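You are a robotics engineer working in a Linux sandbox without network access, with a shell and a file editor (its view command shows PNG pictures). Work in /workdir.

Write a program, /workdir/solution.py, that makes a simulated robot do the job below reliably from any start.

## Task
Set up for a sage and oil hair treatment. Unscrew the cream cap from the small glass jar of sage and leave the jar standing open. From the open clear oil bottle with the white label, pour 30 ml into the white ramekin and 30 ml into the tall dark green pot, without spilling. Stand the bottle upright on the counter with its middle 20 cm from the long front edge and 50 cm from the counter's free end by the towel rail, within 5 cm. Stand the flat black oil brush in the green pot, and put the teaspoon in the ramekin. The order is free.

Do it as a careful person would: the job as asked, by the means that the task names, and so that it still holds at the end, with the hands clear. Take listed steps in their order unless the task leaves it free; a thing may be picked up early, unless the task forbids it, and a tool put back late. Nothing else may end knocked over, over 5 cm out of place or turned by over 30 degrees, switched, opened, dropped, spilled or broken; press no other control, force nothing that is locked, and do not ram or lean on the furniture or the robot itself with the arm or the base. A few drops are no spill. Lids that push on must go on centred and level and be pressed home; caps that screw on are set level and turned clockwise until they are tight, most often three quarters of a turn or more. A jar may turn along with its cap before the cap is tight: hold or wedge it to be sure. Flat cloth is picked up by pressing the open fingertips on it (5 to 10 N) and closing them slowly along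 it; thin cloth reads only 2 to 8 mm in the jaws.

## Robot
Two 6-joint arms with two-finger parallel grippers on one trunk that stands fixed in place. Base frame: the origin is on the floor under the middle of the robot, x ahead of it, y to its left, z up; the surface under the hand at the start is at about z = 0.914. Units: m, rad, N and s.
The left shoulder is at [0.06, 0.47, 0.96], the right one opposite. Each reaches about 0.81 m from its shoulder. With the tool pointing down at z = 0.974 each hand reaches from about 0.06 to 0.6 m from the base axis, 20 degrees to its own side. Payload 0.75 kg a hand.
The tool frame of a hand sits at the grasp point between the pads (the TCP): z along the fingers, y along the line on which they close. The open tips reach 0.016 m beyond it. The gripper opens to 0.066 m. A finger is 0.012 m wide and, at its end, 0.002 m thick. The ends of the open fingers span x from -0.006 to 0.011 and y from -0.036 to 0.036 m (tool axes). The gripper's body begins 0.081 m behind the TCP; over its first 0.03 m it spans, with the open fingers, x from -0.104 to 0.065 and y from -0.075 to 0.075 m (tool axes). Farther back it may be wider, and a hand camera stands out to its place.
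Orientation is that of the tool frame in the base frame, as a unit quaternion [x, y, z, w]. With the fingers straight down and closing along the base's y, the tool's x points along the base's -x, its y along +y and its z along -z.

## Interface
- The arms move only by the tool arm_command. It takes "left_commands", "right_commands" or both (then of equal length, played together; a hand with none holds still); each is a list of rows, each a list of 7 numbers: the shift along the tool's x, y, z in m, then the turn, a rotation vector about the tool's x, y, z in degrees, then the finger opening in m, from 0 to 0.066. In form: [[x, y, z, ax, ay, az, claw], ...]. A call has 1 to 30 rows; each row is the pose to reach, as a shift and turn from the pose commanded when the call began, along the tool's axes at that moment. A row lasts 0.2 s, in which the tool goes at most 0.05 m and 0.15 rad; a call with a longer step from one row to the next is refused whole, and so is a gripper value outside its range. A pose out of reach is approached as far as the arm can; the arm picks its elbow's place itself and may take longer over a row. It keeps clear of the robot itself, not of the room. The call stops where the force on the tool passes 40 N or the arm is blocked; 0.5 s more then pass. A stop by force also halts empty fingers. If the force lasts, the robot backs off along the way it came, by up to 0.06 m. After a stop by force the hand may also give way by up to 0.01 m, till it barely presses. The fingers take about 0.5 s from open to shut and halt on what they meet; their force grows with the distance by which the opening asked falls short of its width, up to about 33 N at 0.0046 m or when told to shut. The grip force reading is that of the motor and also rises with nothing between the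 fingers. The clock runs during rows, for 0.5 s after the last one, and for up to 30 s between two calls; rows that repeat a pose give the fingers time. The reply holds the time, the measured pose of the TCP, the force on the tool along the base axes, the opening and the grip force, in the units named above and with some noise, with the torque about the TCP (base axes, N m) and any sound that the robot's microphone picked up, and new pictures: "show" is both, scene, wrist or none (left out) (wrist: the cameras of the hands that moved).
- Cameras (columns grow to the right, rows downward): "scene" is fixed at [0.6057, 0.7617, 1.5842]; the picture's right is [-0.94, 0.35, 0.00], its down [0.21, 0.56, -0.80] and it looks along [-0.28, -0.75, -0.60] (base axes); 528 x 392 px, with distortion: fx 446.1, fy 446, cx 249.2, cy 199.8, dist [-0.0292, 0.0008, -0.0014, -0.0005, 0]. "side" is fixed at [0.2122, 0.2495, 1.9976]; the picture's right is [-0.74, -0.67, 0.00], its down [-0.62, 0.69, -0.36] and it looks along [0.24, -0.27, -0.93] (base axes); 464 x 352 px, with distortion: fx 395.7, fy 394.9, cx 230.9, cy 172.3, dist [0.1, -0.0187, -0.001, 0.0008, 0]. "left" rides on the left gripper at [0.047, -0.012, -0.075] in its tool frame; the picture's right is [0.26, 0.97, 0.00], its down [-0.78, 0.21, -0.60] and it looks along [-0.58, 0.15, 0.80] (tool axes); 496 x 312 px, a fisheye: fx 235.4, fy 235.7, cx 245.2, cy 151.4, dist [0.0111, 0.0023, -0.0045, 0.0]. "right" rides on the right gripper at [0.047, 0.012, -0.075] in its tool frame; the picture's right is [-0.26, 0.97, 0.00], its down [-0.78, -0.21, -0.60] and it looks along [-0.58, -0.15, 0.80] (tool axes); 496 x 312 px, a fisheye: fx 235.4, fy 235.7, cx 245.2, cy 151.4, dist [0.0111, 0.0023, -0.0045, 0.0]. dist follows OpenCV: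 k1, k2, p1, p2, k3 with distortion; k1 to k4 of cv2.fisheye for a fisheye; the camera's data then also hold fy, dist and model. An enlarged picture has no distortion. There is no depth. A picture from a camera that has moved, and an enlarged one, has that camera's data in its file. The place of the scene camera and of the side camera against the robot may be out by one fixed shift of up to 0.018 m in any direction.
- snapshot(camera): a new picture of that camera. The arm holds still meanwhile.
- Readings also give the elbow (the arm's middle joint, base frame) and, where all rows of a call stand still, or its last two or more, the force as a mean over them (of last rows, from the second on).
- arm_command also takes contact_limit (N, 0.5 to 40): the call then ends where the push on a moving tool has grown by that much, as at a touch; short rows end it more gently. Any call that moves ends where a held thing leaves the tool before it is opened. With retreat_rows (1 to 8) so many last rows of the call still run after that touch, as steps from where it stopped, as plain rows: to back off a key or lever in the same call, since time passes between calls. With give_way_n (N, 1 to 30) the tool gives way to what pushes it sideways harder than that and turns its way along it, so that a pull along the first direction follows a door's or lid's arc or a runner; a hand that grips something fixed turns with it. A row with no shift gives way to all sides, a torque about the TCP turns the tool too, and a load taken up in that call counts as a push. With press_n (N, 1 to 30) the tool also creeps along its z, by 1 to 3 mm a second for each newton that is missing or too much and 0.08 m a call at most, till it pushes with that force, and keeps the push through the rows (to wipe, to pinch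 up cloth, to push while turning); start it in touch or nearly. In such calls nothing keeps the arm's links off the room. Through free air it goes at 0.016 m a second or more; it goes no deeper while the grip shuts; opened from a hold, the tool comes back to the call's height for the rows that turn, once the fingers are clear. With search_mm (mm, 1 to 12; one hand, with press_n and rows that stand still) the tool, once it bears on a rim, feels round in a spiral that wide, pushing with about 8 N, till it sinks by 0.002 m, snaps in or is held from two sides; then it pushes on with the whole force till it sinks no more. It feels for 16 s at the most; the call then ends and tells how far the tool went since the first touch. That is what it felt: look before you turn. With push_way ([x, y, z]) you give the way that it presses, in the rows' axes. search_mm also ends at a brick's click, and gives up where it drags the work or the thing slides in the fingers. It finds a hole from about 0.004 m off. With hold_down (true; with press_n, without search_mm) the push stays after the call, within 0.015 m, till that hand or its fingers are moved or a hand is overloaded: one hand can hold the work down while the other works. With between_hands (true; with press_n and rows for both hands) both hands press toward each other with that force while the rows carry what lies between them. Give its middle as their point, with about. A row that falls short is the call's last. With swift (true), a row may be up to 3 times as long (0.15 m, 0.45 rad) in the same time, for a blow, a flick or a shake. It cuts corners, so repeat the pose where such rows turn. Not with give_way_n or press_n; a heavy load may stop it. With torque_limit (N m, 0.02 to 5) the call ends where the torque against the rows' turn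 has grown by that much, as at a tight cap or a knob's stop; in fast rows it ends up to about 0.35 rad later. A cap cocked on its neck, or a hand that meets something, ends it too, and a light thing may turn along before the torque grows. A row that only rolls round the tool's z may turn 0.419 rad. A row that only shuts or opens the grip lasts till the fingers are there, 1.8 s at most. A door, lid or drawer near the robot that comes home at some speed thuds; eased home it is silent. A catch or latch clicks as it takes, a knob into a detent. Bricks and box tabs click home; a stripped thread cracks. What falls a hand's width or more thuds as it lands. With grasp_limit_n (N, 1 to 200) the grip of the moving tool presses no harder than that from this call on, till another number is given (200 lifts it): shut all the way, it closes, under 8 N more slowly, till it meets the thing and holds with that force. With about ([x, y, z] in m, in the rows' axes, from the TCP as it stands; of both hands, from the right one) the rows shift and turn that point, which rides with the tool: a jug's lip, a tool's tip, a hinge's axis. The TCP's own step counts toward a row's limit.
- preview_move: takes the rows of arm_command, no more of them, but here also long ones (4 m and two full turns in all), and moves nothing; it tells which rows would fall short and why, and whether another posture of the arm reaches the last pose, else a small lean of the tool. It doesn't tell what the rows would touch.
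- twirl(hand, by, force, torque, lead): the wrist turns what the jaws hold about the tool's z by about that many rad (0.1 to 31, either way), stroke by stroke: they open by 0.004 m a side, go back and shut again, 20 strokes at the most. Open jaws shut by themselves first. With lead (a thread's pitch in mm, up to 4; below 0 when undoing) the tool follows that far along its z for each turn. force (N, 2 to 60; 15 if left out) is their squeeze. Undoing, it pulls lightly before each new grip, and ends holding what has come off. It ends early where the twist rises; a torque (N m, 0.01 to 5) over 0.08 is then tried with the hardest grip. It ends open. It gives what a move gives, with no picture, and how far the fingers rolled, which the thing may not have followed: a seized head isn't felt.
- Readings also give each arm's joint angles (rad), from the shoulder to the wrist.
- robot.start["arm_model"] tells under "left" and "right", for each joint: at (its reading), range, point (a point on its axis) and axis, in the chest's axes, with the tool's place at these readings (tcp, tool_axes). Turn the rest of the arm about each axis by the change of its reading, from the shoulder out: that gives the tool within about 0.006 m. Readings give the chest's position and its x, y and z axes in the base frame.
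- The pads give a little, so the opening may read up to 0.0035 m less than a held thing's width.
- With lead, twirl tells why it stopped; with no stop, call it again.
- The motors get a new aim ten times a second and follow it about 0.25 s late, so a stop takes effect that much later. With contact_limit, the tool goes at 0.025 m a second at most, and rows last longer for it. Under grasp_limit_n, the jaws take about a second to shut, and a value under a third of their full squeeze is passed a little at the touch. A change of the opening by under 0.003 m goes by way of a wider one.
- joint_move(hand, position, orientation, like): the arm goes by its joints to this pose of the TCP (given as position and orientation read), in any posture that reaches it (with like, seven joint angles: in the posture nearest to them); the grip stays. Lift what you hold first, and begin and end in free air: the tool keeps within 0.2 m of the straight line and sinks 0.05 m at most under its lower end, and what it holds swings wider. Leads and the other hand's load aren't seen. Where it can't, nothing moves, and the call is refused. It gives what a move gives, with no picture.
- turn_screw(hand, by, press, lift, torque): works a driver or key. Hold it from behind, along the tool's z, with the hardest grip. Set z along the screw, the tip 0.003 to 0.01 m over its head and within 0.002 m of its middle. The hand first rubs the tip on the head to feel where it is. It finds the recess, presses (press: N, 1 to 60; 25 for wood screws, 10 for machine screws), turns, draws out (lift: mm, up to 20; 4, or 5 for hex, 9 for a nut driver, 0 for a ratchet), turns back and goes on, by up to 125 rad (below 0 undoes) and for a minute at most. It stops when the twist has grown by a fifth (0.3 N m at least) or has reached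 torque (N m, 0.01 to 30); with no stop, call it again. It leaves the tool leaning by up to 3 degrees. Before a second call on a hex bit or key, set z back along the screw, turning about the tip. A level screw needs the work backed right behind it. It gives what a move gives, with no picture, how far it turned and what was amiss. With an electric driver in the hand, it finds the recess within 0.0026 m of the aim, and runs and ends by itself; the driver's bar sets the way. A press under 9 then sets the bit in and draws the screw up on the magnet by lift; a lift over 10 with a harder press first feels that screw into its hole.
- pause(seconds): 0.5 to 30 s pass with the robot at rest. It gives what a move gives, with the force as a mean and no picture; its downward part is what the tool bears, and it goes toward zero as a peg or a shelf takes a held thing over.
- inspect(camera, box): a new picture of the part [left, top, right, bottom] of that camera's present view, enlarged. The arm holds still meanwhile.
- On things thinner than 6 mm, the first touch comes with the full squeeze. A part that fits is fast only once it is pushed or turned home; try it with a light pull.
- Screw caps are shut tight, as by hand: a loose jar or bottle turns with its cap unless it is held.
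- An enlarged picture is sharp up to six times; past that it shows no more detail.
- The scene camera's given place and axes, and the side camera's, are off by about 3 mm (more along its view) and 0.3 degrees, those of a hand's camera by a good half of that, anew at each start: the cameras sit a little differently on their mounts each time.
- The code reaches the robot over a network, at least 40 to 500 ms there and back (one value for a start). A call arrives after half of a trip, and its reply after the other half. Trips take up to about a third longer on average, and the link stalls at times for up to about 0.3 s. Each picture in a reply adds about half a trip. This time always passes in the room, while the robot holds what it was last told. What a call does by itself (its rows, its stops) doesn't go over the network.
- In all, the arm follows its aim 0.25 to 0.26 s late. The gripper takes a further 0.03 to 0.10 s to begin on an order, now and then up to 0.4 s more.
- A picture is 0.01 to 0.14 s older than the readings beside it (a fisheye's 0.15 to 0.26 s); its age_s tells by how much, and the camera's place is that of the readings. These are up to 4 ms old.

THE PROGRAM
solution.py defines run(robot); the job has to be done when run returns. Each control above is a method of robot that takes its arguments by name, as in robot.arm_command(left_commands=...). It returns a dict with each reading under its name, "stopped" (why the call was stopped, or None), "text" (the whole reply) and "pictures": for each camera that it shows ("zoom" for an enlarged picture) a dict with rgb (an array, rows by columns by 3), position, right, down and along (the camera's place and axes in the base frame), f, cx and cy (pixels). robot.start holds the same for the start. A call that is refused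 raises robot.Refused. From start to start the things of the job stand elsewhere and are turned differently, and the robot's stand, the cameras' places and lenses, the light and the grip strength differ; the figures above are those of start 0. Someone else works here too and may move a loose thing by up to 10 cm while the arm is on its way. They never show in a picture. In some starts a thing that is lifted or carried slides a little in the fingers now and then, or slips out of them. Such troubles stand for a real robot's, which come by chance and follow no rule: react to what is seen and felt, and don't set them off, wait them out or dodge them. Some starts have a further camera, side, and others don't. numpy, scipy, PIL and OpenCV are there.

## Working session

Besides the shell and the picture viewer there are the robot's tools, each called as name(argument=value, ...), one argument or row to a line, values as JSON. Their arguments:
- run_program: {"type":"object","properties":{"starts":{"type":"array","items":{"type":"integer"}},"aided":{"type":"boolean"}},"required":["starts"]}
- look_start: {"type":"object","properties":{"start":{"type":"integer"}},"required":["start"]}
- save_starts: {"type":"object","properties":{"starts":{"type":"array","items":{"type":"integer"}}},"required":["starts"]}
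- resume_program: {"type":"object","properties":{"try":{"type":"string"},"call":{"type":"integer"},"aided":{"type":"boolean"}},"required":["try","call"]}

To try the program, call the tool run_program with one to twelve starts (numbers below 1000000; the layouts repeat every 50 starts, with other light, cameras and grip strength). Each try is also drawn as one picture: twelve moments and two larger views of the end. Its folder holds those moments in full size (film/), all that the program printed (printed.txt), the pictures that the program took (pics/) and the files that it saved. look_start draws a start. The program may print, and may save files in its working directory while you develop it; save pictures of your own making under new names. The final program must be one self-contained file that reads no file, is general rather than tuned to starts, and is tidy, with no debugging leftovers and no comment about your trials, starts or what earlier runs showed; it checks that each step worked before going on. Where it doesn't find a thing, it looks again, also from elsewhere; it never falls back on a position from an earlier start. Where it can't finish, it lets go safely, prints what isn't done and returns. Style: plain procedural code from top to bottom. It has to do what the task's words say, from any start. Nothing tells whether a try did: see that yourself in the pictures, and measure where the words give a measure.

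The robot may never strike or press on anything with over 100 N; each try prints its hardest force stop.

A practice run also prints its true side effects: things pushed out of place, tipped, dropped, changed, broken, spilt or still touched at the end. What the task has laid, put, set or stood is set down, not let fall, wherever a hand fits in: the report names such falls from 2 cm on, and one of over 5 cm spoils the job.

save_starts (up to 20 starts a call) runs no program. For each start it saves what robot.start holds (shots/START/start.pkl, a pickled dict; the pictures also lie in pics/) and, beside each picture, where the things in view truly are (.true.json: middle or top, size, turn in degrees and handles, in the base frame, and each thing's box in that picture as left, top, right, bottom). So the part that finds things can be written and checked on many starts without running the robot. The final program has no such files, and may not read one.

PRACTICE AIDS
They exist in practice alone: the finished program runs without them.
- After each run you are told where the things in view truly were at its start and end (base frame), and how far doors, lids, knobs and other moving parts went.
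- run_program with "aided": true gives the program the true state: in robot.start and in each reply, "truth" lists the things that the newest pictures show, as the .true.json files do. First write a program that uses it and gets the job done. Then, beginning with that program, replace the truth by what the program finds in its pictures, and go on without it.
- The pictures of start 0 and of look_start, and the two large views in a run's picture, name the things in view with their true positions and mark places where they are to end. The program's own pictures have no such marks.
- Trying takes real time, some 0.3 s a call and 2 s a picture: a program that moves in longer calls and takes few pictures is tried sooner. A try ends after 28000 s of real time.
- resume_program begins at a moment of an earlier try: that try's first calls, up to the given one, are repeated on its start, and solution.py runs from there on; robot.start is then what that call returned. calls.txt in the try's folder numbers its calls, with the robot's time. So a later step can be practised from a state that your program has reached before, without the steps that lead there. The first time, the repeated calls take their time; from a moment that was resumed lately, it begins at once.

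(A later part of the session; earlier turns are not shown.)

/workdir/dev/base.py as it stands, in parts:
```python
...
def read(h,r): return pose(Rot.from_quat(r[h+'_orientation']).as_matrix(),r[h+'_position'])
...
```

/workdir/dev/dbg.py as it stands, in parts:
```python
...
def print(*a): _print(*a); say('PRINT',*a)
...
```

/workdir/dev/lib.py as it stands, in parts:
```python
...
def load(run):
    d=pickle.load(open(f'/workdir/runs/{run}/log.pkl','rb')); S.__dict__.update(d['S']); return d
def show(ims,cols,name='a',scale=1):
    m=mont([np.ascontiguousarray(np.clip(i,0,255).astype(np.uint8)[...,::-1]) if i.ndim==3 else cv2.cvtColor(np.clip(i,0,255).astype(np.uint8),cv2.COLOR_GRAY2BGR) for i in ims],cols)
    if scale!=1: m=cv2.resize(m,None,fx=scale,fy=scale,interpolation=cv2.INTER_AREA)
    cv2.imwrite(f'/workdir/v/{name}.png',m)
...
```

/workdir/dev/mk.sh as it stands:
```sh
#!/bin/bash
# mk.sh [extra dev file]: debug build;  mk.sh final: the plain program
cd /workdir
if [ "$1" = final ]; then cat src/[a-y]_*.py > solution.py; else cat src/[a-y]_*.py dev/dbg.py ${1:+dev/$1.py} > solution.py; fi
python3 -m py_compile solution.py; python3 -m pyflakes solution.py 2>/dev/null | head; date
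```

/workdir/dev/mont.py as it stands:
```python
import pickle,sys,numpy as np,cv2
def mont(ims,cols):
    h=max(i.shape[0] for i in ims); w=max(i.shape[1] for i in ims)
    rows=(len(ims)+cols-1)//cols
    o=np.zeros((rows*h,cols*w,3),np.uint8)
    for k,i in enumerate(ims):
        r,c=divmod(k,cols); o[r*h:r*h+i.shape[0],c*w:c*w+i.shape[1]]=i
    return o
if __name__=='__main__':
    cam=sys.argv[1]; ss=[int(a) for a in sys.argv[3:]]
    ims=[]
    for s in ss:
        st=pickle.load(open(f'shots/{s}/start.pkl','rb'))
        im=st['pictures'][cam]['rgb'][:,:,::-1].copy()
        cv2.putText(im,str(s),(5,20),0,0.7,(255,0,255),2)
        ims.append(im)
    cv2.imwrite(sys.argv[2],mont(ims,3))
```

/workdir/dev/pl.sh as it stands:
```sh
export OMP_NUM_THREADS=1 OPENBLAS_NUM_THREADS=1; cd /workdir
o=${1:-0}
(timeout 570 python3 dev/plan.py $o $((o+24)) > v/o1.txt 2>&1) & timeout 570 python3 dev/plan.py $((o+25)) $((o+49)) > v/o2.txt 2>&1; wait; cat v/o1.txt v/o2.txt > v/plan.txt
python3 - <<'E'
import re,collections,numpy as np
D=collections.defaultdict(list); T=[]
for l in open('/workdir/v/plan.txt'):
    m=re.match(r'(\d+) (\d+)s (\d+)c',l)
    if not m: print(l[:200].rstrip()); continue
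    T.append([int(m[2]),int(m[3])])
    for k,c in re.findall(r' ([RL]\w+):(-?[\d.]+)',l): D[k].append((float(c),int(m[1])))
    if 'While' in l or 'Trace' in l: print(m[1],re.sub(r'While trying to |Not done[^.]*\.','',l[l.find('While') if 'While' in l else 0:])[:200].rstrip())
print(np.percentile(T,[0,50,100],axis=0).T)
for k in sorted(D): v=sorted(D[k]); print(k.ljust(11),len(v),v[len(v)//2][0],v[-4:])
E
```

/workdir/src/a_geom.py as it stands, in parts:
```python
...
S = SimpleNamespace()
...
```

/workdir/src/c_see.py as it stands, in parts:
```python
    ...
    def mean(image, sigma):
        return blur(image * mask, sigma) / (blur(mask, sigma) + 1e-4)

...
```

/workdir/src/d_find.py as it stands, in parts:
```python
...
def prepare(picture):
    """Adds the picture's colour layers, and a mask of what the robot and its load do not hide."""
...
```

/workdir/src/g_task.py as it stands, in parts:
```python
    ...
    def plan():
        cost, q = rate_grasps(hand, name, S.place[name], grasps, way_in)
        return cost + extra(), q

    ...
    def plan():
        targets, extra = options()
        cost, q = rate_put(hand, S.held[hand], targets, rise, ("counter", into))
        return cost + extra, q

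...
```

View /workdir/runs/009_start3/film.png

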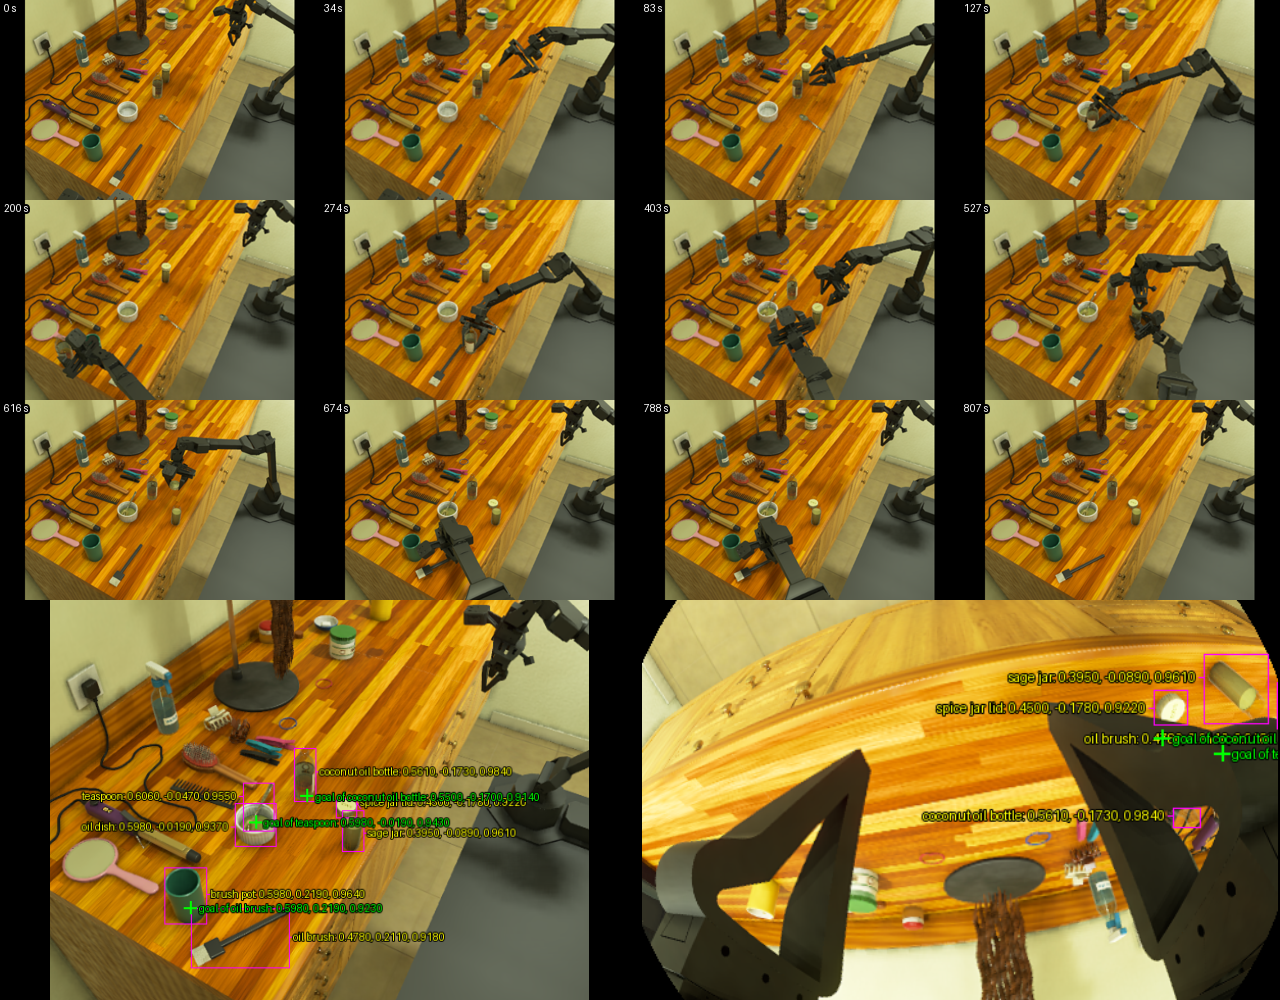

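```bash
cd /workdir
grep -vE '  reg |   fit | glide|look_over' runs/009_start0/trace.txt | cut -c1-170 | sed -n '1,200p' | grep -vE 'in_hand right (jar|cap)' | head -95; tail -1 runs/009_start0/trace.txt; tail -1 runs/009_start3/trace.txt
python3 - <<'EOF'
import pickle,numpy as np,collections
for r in ('009_start0','009_start3'):
    d=pickle.load(open(f'/workdir/runs/{r}/log.pkl','rb')); D=collections.defaultdict(list); A=[]
    for e in d['log']:
        k=e['control']+(e['args'].get('camera','') if e['control'] in('snapshot','inspect') else ''); D[k].append(e['wall'])
        if k=='arm_command': A.append((len(next(iter(e['args'].values()))),e['wall']))
    print({k:(len(v),round(sum(v)),round(np.mean(v),1)) for k,v in D.items()}); A=np.array(A); print(np.polyfit(A[:,0],A[:,1],1),(A[:,0]==1).sum(),A[:,0].sum())
EOF
```

```text
[36 p19 t72] survey 0.315 0.325 [ 0.015 -0.006] ['pot true[-2, 1, 0] yaw174 tilt0/0', 'ramekin true[-2, 0, 0] yaw139 tilt0/0', 'jar true[-1, 0, 0] yaw-159 tilt0/0', 'bott
[36 p19 t72] ===== pour 30 ml into the ramekin
[38 p20 t79] look_at bottle right d[-2.0, 2.1, 0.0] r[0.0, 0.0, 49.6] true[-4, 2, 0] yaw-3 tilt0/0
[38 p20 t79] reach right [[31, -3, 134, 4, -18, -3], [31, 11, 122, 3, -20, -2]]
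[44 p20 t87] fingers right 0 0.0447 z 0.0491 F [-8.9 -7.5  3.4]
[47 p21 t90] in_hand right bottle d[-3.3, 1.1, -0.9] r[1.2, 1.6, 1.2] gap 0.0447 true[-3, -1, -1] yaw-3 tilt2/0
[48 p22 t90] in_hand right bottle d[0.6, -0.0, 0.7] r[-0.4, -0.8, 0.4] gap 0.0447 true[-3, -1, 0] yaw-2 tilt1/0
[48 p22 t90] LEVEL 0.0792 0.066 0.092 window 68
[51 p23 t97] in_hand right bottle d[1.2, -0.9, -0.8] r[-0.9, -0.8, 0.1] gap 0.0447 true[-2, -3, -2] yaw-3 tilt1/1
[53 p25 t97] reach right [[39, 28, 86, 80, 53, -104], [39, 28, 86, 80, 53, -7]]
[60 p25 t117] TIP right 83.93 84.06 {'ramekin': 0.0, 'pot': 0.0}
[61 p26 t117] in_hand right bottle d[0.9, -0.9, 0.2] r[-0.3, -0.5, -1.6] gap 0.0447 true[-1, -2, -1] yaw-4 tilt1/0
[61 p26 t117] LEVEL 0.063 0.059 0.0812 window 69.8
[63 p27 t118] in_hand right bottle d[0.3, -0.2, 0.4] r[-0.3, -0.5, 0.1] gap 0.0447 true[0, -3, -1] yaw-4 tilt1/0
[65 p29 t118] reach right [[39, 28, 85, 78, 53, -102], [39, 28, 85, 78, 53, -4]]
[74 p29 t140] TIP right 84.55 84.74 {'ramekin': np.float64(26.467497899831592), 'pot': 0.0}
[75 p30 t140] in_hand right bottle d[0.7, -0.4, -0.3] r[-0.4, -0.4, 0.0] gap 0.0444 true[-1, -2, -1] yaw-4 tilt1/1
[75 p30 t140] LEVEL 0.0571 0.0523 0.065 window 69.8
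[75 p30 t140] ===== pour 30 ml into the pot
[78 p31 t145] in_hand right bottle d[-2.0, 1.9, 0.1] r[1.1, 1.4, 1.3] gap 0.0444 true[-1, -3, 0] yaw-3 tilt1/1
[80 p33 t145] reach right [[52, 31, 71, 72, 55, -90], [52, 31, 71, 72, 55, 13]]
[88 p33 t166] TIP right 89.04 89.26 {'ramekin': np.float64(36.160997479797906), 'pot': 0.0}
[89 p34 t166] in_hand right bottle d[0.4, -0.1, -0.2] r[0.0, 0.0, -0.1] gap 0.0444 true[-1, -3, 0] yaw-3 tilt0/0
[89 p34 t166] LEVEL 0.0433 0.0369 0.0591 window 68.4
[92 p35 t169] in_hand right bottle d[1.1, -0.6, 0.5] r[-0.7, -1.2, 0.2] gap 0.0444 true[0, -4, 0] yaw-3 tilt2/1
[94 p37 t169] PRINT While trying to pour 30 ml into the pot: the pot is no longer where it was.
[96 p38 t173] in_hand right bottle d[-1.0, 0.3, -0.4] r[0.4, 0.7, -0.1] gap 0.0442 true[0, -3, -1] yaw-3 tilt1/1
[98 p40 t173] reach right [[30, 25, 92, 73, 76, -113], [30, 28, 94, 74, 74, -118]]
[108 p40 t185] fingers right 0.066 0.066 z 0.0487 F [-4.8 -1.2 -1.9]
[115 p43 t198] look_at bottle right d[1.7, 0.0, 0.0] r[0.0, 0.0, -3.1] true[-2, -1, 0] yaw-6 tilt0/0
[115 p43 t198] reach right [[41, -4, 135, -49, -25, 38], [45, 10, 124, -38, -25, 29]]
[120 p43 t206] fingers right 0 0.0442 z 0.0479 F [-4.5 -4.4  3.2]
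[123 p44 t209] in_hand right bottle d[-0.9, 2.2, -3.3] r[-0.6, 0.0, 3.5] gap 0.0442 true[-4, -2, -3] yaw-2 tilt0/0
[126 p45 t213] in_hand right bottle d[-0.3, 0.7, -1.0] r[0.1, 0.0, 5.8] gap 0.0442 true[-4, -3, -2] yaw3 tilt0/1
[128 p47 t213] PRINT While trying to pour 30 ml into the pot: the pot is no longer where it was.
[130 p48 t218] in_hand right bottle d[0.1, 0.1, 1.2] r[0.1, -0.0, 0.2] gap 0.0442 true[-4, -3, -3] yaw3 tilt1/1
[132 p50 t218] reach right [[34, 13, 111, -64, -21, 54], [34, 16, 113, -54, -24, 43]]
[139 p50 t227] fingers right 0.066 0.0661 z 0.0483 F [-1.2 -0.9 -2.6]
[145 p53 t240] look_at bottle right d[1.0, -0.3, 0.0] r[0.0, 0.0, 5.6] true[-4, -1, 0] yaw9 tilt0/0
[145 p53 t240] reach right [[26, 6, 123, -70, -32, 52], [32, 17, 112, -62, -29, 48]]
[153 p53 t250] fingers right 0 0.0454 z 0.0475 F [2.1 0.5 4.9]
[156 p54 t253] in_hand right bottle d[0.5, 1.8, -0.5] r[-0.0, -0.2, -0.1] gap 0.0454 true[-4, -3, -1] yaw9 tilt0/0
[158 p55 t257] in_hand right bottle d[-0.3, 0.3, -0.4] r[0.6, 0.1, -0.8] gap 0.0454 true[-5, -2, 0] yaw8 tilt1/1
[160 p57 t257] PRINT While trying to pour 30 ml into the pot: the pot is no longer where it was.
[162 p58 t261] in_hand right bottle d[-0.0, -0.4, -4.6] r[-0.4, -0.1, 1.0] gap 0.0454 true[-4, 1, -3] yaw9 tilt1/0
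[164 p60 t261] reach right [[63, 28, 86, -72, 77, 110], [63, 31, 88, -73, 76, 115]]
[168 p60 t268] fingers right 0.066 0.0658 z 0.0518 F [-1.8 -4.8 -1. ]
[172 p62 t275] PRINT Not done: pour 30 ml into the pot.
[172 p62 t275] ===== stand the bottle at its place
[174 p63 t280] look_at bottle right d[-2.1, -2.5, 0.0] r[0.0, 0.0, -12.8] true[-2, -1, 0] yaw-4 tilt0/0
[174 p63 t280] reach right [[31, 0, 131, -58, -28, 44], [36, 13, 120, -48, -26, 37]]
[178 p63 t287] fingers right 0 0.0446 z 0.0474 F [-7.1 -6.9  2.1]
[182 p64 t291] in_hand right bottle d[-1.6, -0.3, -0.8] r[-0.1, -0.2, 0.4] gap 0.0446 true[-3, -2, -1] yaw-3 tilt1/1
[184 p65 t296] in_hand right bottle d[-0.5, -0.5, -0.4] r[0.4, 0.4, -0.8] gap 0.0446 true[-3, 0, 1] yaw-4 tilt1/1
[186 p67 t296] reach right [[48, 20, 100, -88, 49, 112], [48, 23, 102, -92, 49, 119]]
[195 p67 t307] fingers right 0.066 0.066 z 0.048 F [-2.8 -0.9 -0.7]
[199 p69 t314] confirm bottle d[1.2, -0.6, 0.0] r[0.0, 0.0, -0.0] true[-2, 0, 0] yaw-3 tilt0/0
[199 p69 t314] ===== put the teaspoon in the ramekin
[202 p70 t326] look_at spoon right d[-0.0, -0.5, 0.0] r[0.0, 0.0, 0.2] true[-3, 0, 0] yaw-0 tilt0/0
[202 p70 t326] reach right [[64, 26, 68, -22, 77, -113], [61, 31, 72, -23, 67, -112]]
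[207 p70 t333] fingers right 0 0.007 z 0.0151 F [1.5 3.6 6.2]
[210 p71 t336] in_hand right spoon d[-2.7, -0.2, 1.5] r[-0.1, -0.4, -0.2] gap 0.007 true[-1, 1, 1] yaw-1 tilt1/0
[213 p72 t340] in_hand right spoon d[-0.3, -0.4, 3.2] r[-0.1, -3.2, -0.2] gap 0.007 true[-4, 1, 7] yaw-0 tilt27/30
[215 p74 t340] reach right [[51, 36, 59, -43, 41, -126], [51, 38, 65, -51, 35, -116]]
[225 p74 t352] fingers right 0.03 0.0299 z 0.0686 F [-2.9 -5.5 -0.8]
[231 p76 t363] confirm spoon d[0.0, -0.0, 0.0] r[0.0, 0.0, 0.0] true[-4, 1, 8] yaw-0 tilt30/29
[231 p76 t363] ===== unscrew the jar's cap
[233 p77 t367] look_at jar right d[-1.9, 0.3, 0.0] r[0.0, 0.0, 0.0] true[-2, 0, 0] yaw-159 tilt0/0
[233 p77 t367] reach right [[21, 11, 78, -3, 68, 7], [21, 17, 80, -3, 59, 7]]
[240 p77 t376] fingers right 0 0.0444 z 0.0944 F [-14.1  -6.2   0.5]
[247 p81 t383] reach right [[54, 10, 84, -5, 62, 11], [54, 11, 89, -5, 57, 12]]
[252 p81 t392] fingers right 0.066 0.066 z 0.095 F [4.7 5.8 4.5]
[260 p82 t405] look_at jar left d[6.0, 0.4, 0.0] r[0.0, 0.0, 0.0] true[5, -1, 0] yaw171 tilt0/0
[260 p82 t405] reach left [[-87, 47, 78, -78, -79, 51], [-79, 50, 70, -75, -73, 54]]
[272 p82 t418] fingers left 0 0.0353 z 0.0413 F [-0.3  1.2 -2. ]
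[274 p83 t420] look_at jar right d[-5.8, -1.2, 0.0] r[0.0, 0.0, 0.0] true[-1, -1, -2] yaw171 tilt0/0
[274 p83 t420] reach right [[52, 30, 47, 0, 104, -22], [52, 28, 57, 0, 95, -22]]
[281 p83 t428] fingers right 0 0.0445 z 0.1 F [13.9 17.9  4.5]
[282 p83 t460] REPLY twirl stopped: the force on the tool changed by as much as was asked; the commanded pose is now the measured one | fingers rolled: -2.269 | strokes: 
[284 p84 t463] REPLY twirl fingers rolled: 0.0 | strokes: 0 | stopped: the jaws are shut, and hold nothing
[286 p85 t464] fingers right 0 0.0001 z 0.148 F [-5.1 -6.  -3.9]
[286 p85 t464] PRINT While trying to unscrew the jar's cap: a straight move is out of reach.
[287 p85 t466] fingers left 0.0603 0.0602 z 0.0476 F [-1.7  6.6 -0.4]
[290 p85 t475] REPLY arm_command left hand out of reach, approached as far as the arm can: row 13 (row 13: the arm can't take that pose from this posture; short by 0.006 
[293 p85 t488] PRINT The right hand cannot be drawn back: the cap slipped out of the fingers.
[314 p96 t530] look_at jar left d[17.8, 5.0, 0.0] r[0.0, 0.0, 0.0] true[15, 3, 0] yaw172 tilt0/0
[314 p96 t530] reach left [[-87, 55, 61, 95, 85, -119], [-80, 57, 56, 98, 78, -117]]
[322 p96 t540] fingers left 0 0.0346 z 0.0375 F [-12.6   9.9  -2.2]
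[325 p97 t545] look_at jar right d[-16.2, -4.1, 0.0] r[0.0, 0.0, 0.0] true[0, -3, -1] yaw171 tilt0/0
[325 p97 t545] reach right [[52, 29, 48, 0, 104, 53], [52, 28, 59, 0, 95, 53]]
[333 p97 t554] fingers right 0 0.0445 z 0.104 F [5.6 9.6 1.3]
[334 p97 t588] REPLY twirl stopped: the force on the tool changed by as much as was asked; the commanded pose is now the measured one | fingers rolled: -3.491 | strokes: 
[336 p98 t590] REPLY twirl fingers rolled: 0.0 | strokes: 0 | stopped: the jaws are shut, and hold nothing
[338 p99 t591] fingers right 0 0 z 0.156 F [-6.  -8.2 -7.7]
[339 p99 t594] PRINT While trying to unscrew the jar's cap: the cap slipped out of the fingers.
real 1751 cpu 54 poured {'ramekin': np.float64(36.160997479797906), 'pot': np.float64(22.54799663973053)}
real 1674 cpu 45 poured {'ramekin': np.float64(28.753873634890557), 'pot': np.float64(44.979875315025296)}
{'inspectside': (18, 35, np.float64(1.9)), 'arm_command': (319, 1073, np.float64(3.4)), 'snapshotright': (49, 128, np.float64(2.6)), 'snapshotleft': (22, 51, np.float64(2.3)), 'snapshotscene': (17, 39, np.float64(2.3)), 'snapshotside': (17, 30, np.float64(1.8)), 'inspectscene': (12, 31, np.float64(2.6)), 'pause': (6, 124, np.float64(20.7)), 'twirl': (6, 188, np.float64(31.3))}
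[0.2895969 1.3075441] 124 2265.0
{'inspectside': (15, 32, np.float64(2.1)), 'arm_command': (353, 1100, np.float64(3.1)), 'snapshotright': (30, 83, np.float64(2.8)), 'snapshotleft': (27, 68, np.float64(2.5)), 'snapshotscene': (18, 44, np.float64(2.5)), 'snapshotside': (18, 37, np.float64(2.1)), 'inspectscene': (9, 25, np.float64(2.8)), 'pause': (6, 126, np.float64(21.0)), 'twirl': (4, 114, np.float64(28.5))}
[0.32437282 1.29814297] 177 1977.0
```

```bash
cd /workdir; cat >> dev/lib.py <<'EOF'
def restore(d,i):
    'state of the program at picture i, and the prepared picture'
    p=dict(d['pics'][i]); S.__dict__.update(p['S']); return prepare(p)
def lean_of(d,i,hand):
    'S.held after picture i (from the next picture)'
    return d['pics'][i+1]['S']['held'][hand][1]
EOF
python3 - <<'EOF'
exec(open('/workdir/dev/lib.py').read())
ims=[]
for run,idx in (('009_start0',(22,26,30,34)),('009_start3',(22,26,35,39))):
    d=load(run)
    for i in idx:
        p=d['pics'][i]; ims.append(cv2.resize(p['rgb'][:290, 140:350],None,fx=1.7,fy=1.7,interpolation=cv2.INTER_CUBIC))
show(ims,4)
EOF
```

```text
(no output)
```

View /workdir/v/a.png

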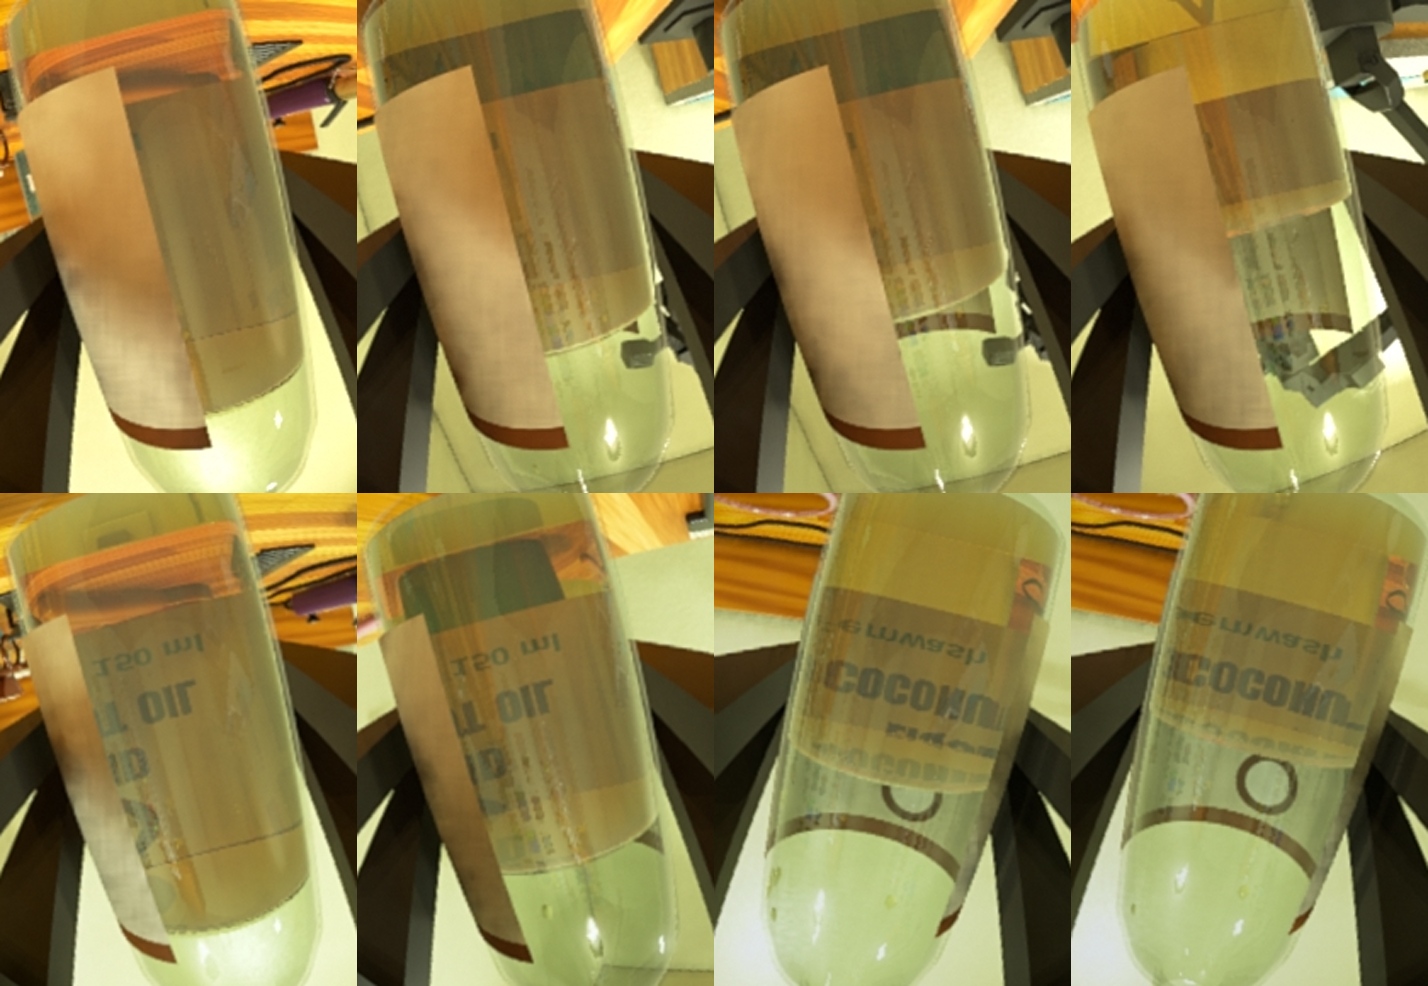

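```bash
cd /workdir; python3 - <<'EOF'
exec(open('/workdir/dev/lib.py').read())
ims=[]
d=load('009_start3')
for i in (62,63,64,72): ims.append(d['pics'][i]['rgb'])
for n in (263,264,265,311):
    e=d['log'][n]; r=e['r']; print(n,e['control'],{k:r[k] for k in r if k.startswith(('right_','left_')) and 'elbow' not in k and 'orient' not in k and 'left_j' not in k} if 'left_position' in r else '')
print(d['log'][264]['r']['text'][-600:])
for i in (63,64,71,72,73): t=d['pics'][i]['truth']; print(i,t['sage jar'],t['spice jar lid'])
d=load('009_start0')
for i in (96,84): ims.append(d['pics'][i]['rgb'])
for i in (83,84,97,98,len(d['pics'])-1): t=d['pics'][i]['truth']; print(i,t['sage jar']['yaw'],t['spice jar lid'])
show(ims,3)
EOF
```

```text
263 arm_command {'left_position': [0.3762, -0.1262, 0.9603], 'left_contact_force': [1.5, -5.3, -5.8], 'left_mean force': [2.08, -5.83, -5.28], 'left_wrist_torque': [0.01, -0.05, -0.08], 'left_finger_gap': 0.0358, 'left_finger_force': 31.0, 'right_position': [0.3916, -0.0852, 1.014], 'right_contact_force': [10.5, 12.1, 2.6], 'right_mean force': [13.33, 15.6, 4.34], 'right_wrist_torque': [-0.25, 0.15, -0.03], 'right_finger_gap': 0.0437, 'right_finger_force': 30.9, 'right_joint angles': [0.859, 0.531, 0.0, 0.956, 0.002, 1.625, -0.152]}
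264 twirl {'left_position': [0.3751, -0.1272, 0.9604], 'left_contact_force': [-1.5, 3.4, 0.0], 'left_wrist_torque': [0.01, -0.01, 0.08], 'left_finger_gap': 0.0358, 'left_finger_force': 30.8, 'right_position': [0.3892, -0.0889, 1.0531], 'right_contact_force': [-7.3, -9.2, -10.4], 'right_wrist_torque': [0.32, -0.19, -0.07], 'right_finger_gap': 0.0655, 'right_finger_force': 0.0, 'right_joint angles': [0.86, 0.531, 0.0, 0.824, -0.003, 1.751, -3.044]}
265 snapshot 
311 twirl {'left_position': [0.3785, -0.1259, 0.9622], 'left_contact_force': [0.1, -1.9, 0.0], 'left_wrist_torque': [-0.02, 0.02, -0.03], 'left_finger_gap': 0.0357, 'left_finger_force': 31.2, 'right_position': [0.3906, -0.0833, 1.0657], 'right_contact_force': [-9.8, -10.5, -9.8], 'right_wrist_torque': [0.17, -0.33, -0.03], 'right_finger_gap': 0.066, 'right_finger_force': 0.2, 'right_joint angles': [0.86, 0.597, 0.0, 0.667, 0.009, 1.854, -2.751]}
: [0.1308, 0.2083, 1.1069]
right_position: [0.3892, -0.0889, 1.0531]
right_orientation: [0.928, 0.371, 0.017, -0.007]
right_contact_force: [-7.3, -9.2, -10.4]
right_wrist_torque: [0.32, -0.19, -0.07]
right_finger_gap: 0.0655
right_finger_force: 0.0
right_joint angles: [0.86, 0.531, 0.0, 0.824, -0.003, 1.751, -3.044]
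right_elbow: [0.191, -0.3122, 1.1874]
chest position: [-0.0001, 0.0002, 0.96]
chest axes: [[1.0, 0.0, 0.0], [0.0, 1.0, 0.0], [0.0, 0.0, 1.0]]
stopped: the force on the tool changed by as much as was asked; the commanded pose is now the measured one
fingers rolled: -2.443
strokes: 2
63 {'name': 'sage jar', 'centre': [0.394, -0.09, 0.962], 'size': [0.041, 0.041, 0.094], 'yaw': 30.0, 'tilt': 0, 'foot_top_z': [0.915, 1.009]} {'name': 'spice jar lid', 'centre': [0.394, -0.09, 1.006], 'size': [0.046, 0.046, 0.016], 'yaw': 30.0, 'tilt': 0, 'foot_top_z': [0.998, 1.014]}
64 {'name': 'sage jar', 'centre': [0.392, -0.091, 0.963], 'size': [0.041, 0.041, 0.094], 'yaw': 30.0, 'tilt': 1, 'foot_top_z': [0.916, 1.011]} {'name': 'spice jar lid', 'centre': [0.392, -0.091, 1.009], 'size': [0.046, 0.046, 0.016], 'yaw': 170.0, 'tilt': 1, 'foot_top_z': [1.001, 1.017]}
71 {'name': 'sage jar', 'centre': [0.393, -0.088, 0.961], 'size': [0.041, 0.041, 0.094], 'yaw': 31.0, 'tilt': 0, 'foot_top_z': [0.914, 1.008]} {'name': 'spice jar lid', 'centre': [0.393, -0.088, 1.007], 'size': [0.046, 0.046, 0.016], 'yaw': 171.0, 'tilt': 0, 'foot_top_z': [0.999, 1.015]}
72 {'name': 'sage jar', 'centre': [0.394, -0.089, 0.961], 'size': [0.041, 0.041, 0.094], 'yaw': 31.0, 'tilt': 0, 'foot_top_z': [0.914, 1.008]} {'name': 'spice jar lid', 'centre': [0.394, -0.089, 1.008], 'size': [0.046, 0.046, 0.016], 'yaw': -19.0, 'tilt': 0, 'foot_top_z': [1.0, 1.016]}
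73 {'name': 'sage jar', 'centre': [0.394, -0.089, 0.961], 'size': [0.041, 0.041, 0.094], 'yaw': 31.0, 'tilt': 0, 'foot_top_z': [0.914, 1.008]} {'name': 'spice jar lid', 'centre': [0.394, -0.089, 1.008], 'size': [0.046, 0.046, 0.016], 'yaw': -19.0, 'tilt': 0, 'foot_top_z': [1.0, 1.016]}
83 -171.0 {'name': 'spice jar lid', 'centre': [0.358, -0.078, 1.007], 'size': [0.046, 0.046, 0.016], 'yaw': -171.0, 'tilt': 0, 'foot_top_z': [0.999, 1.015]}
84 -172.0 {'name': 'spice jar lid', 'centre': [0.354, -0.082, 1.014], 'size': [0.046, 0.046, 0.016], 'yaw': -45.0, 'tilt': 1, 'foot_top_z': [1.006, 1.023]}
97 -171.0 {'name': 'spice jar lid', 'centre': [0.355, -0.078, 1.007], 'size': [0.046, 0.046, 0.016], 'yaw': -44.0, 'tilt': 0, 'foot_top_z': [0.999, 1.016]}
98 -171.0 {'name': 'spice jar lid', 'centre': [0.355, -0.08, 1.009], 'size': [0.046, 0.046, 0.016], 'yaw': 156.0, 'tilt': 1, 'foot_top_z': [1.001, 1.018]}
134 -171.0 {'name': 'spice jar lid', 'centre': [0.353, -0.083, 1.008], 'size': [0.046, 0.046, 0.016], 'yaw': -76.0, 'tilt': 0, 'foot_top_z': [1.0, 1.016]}
```

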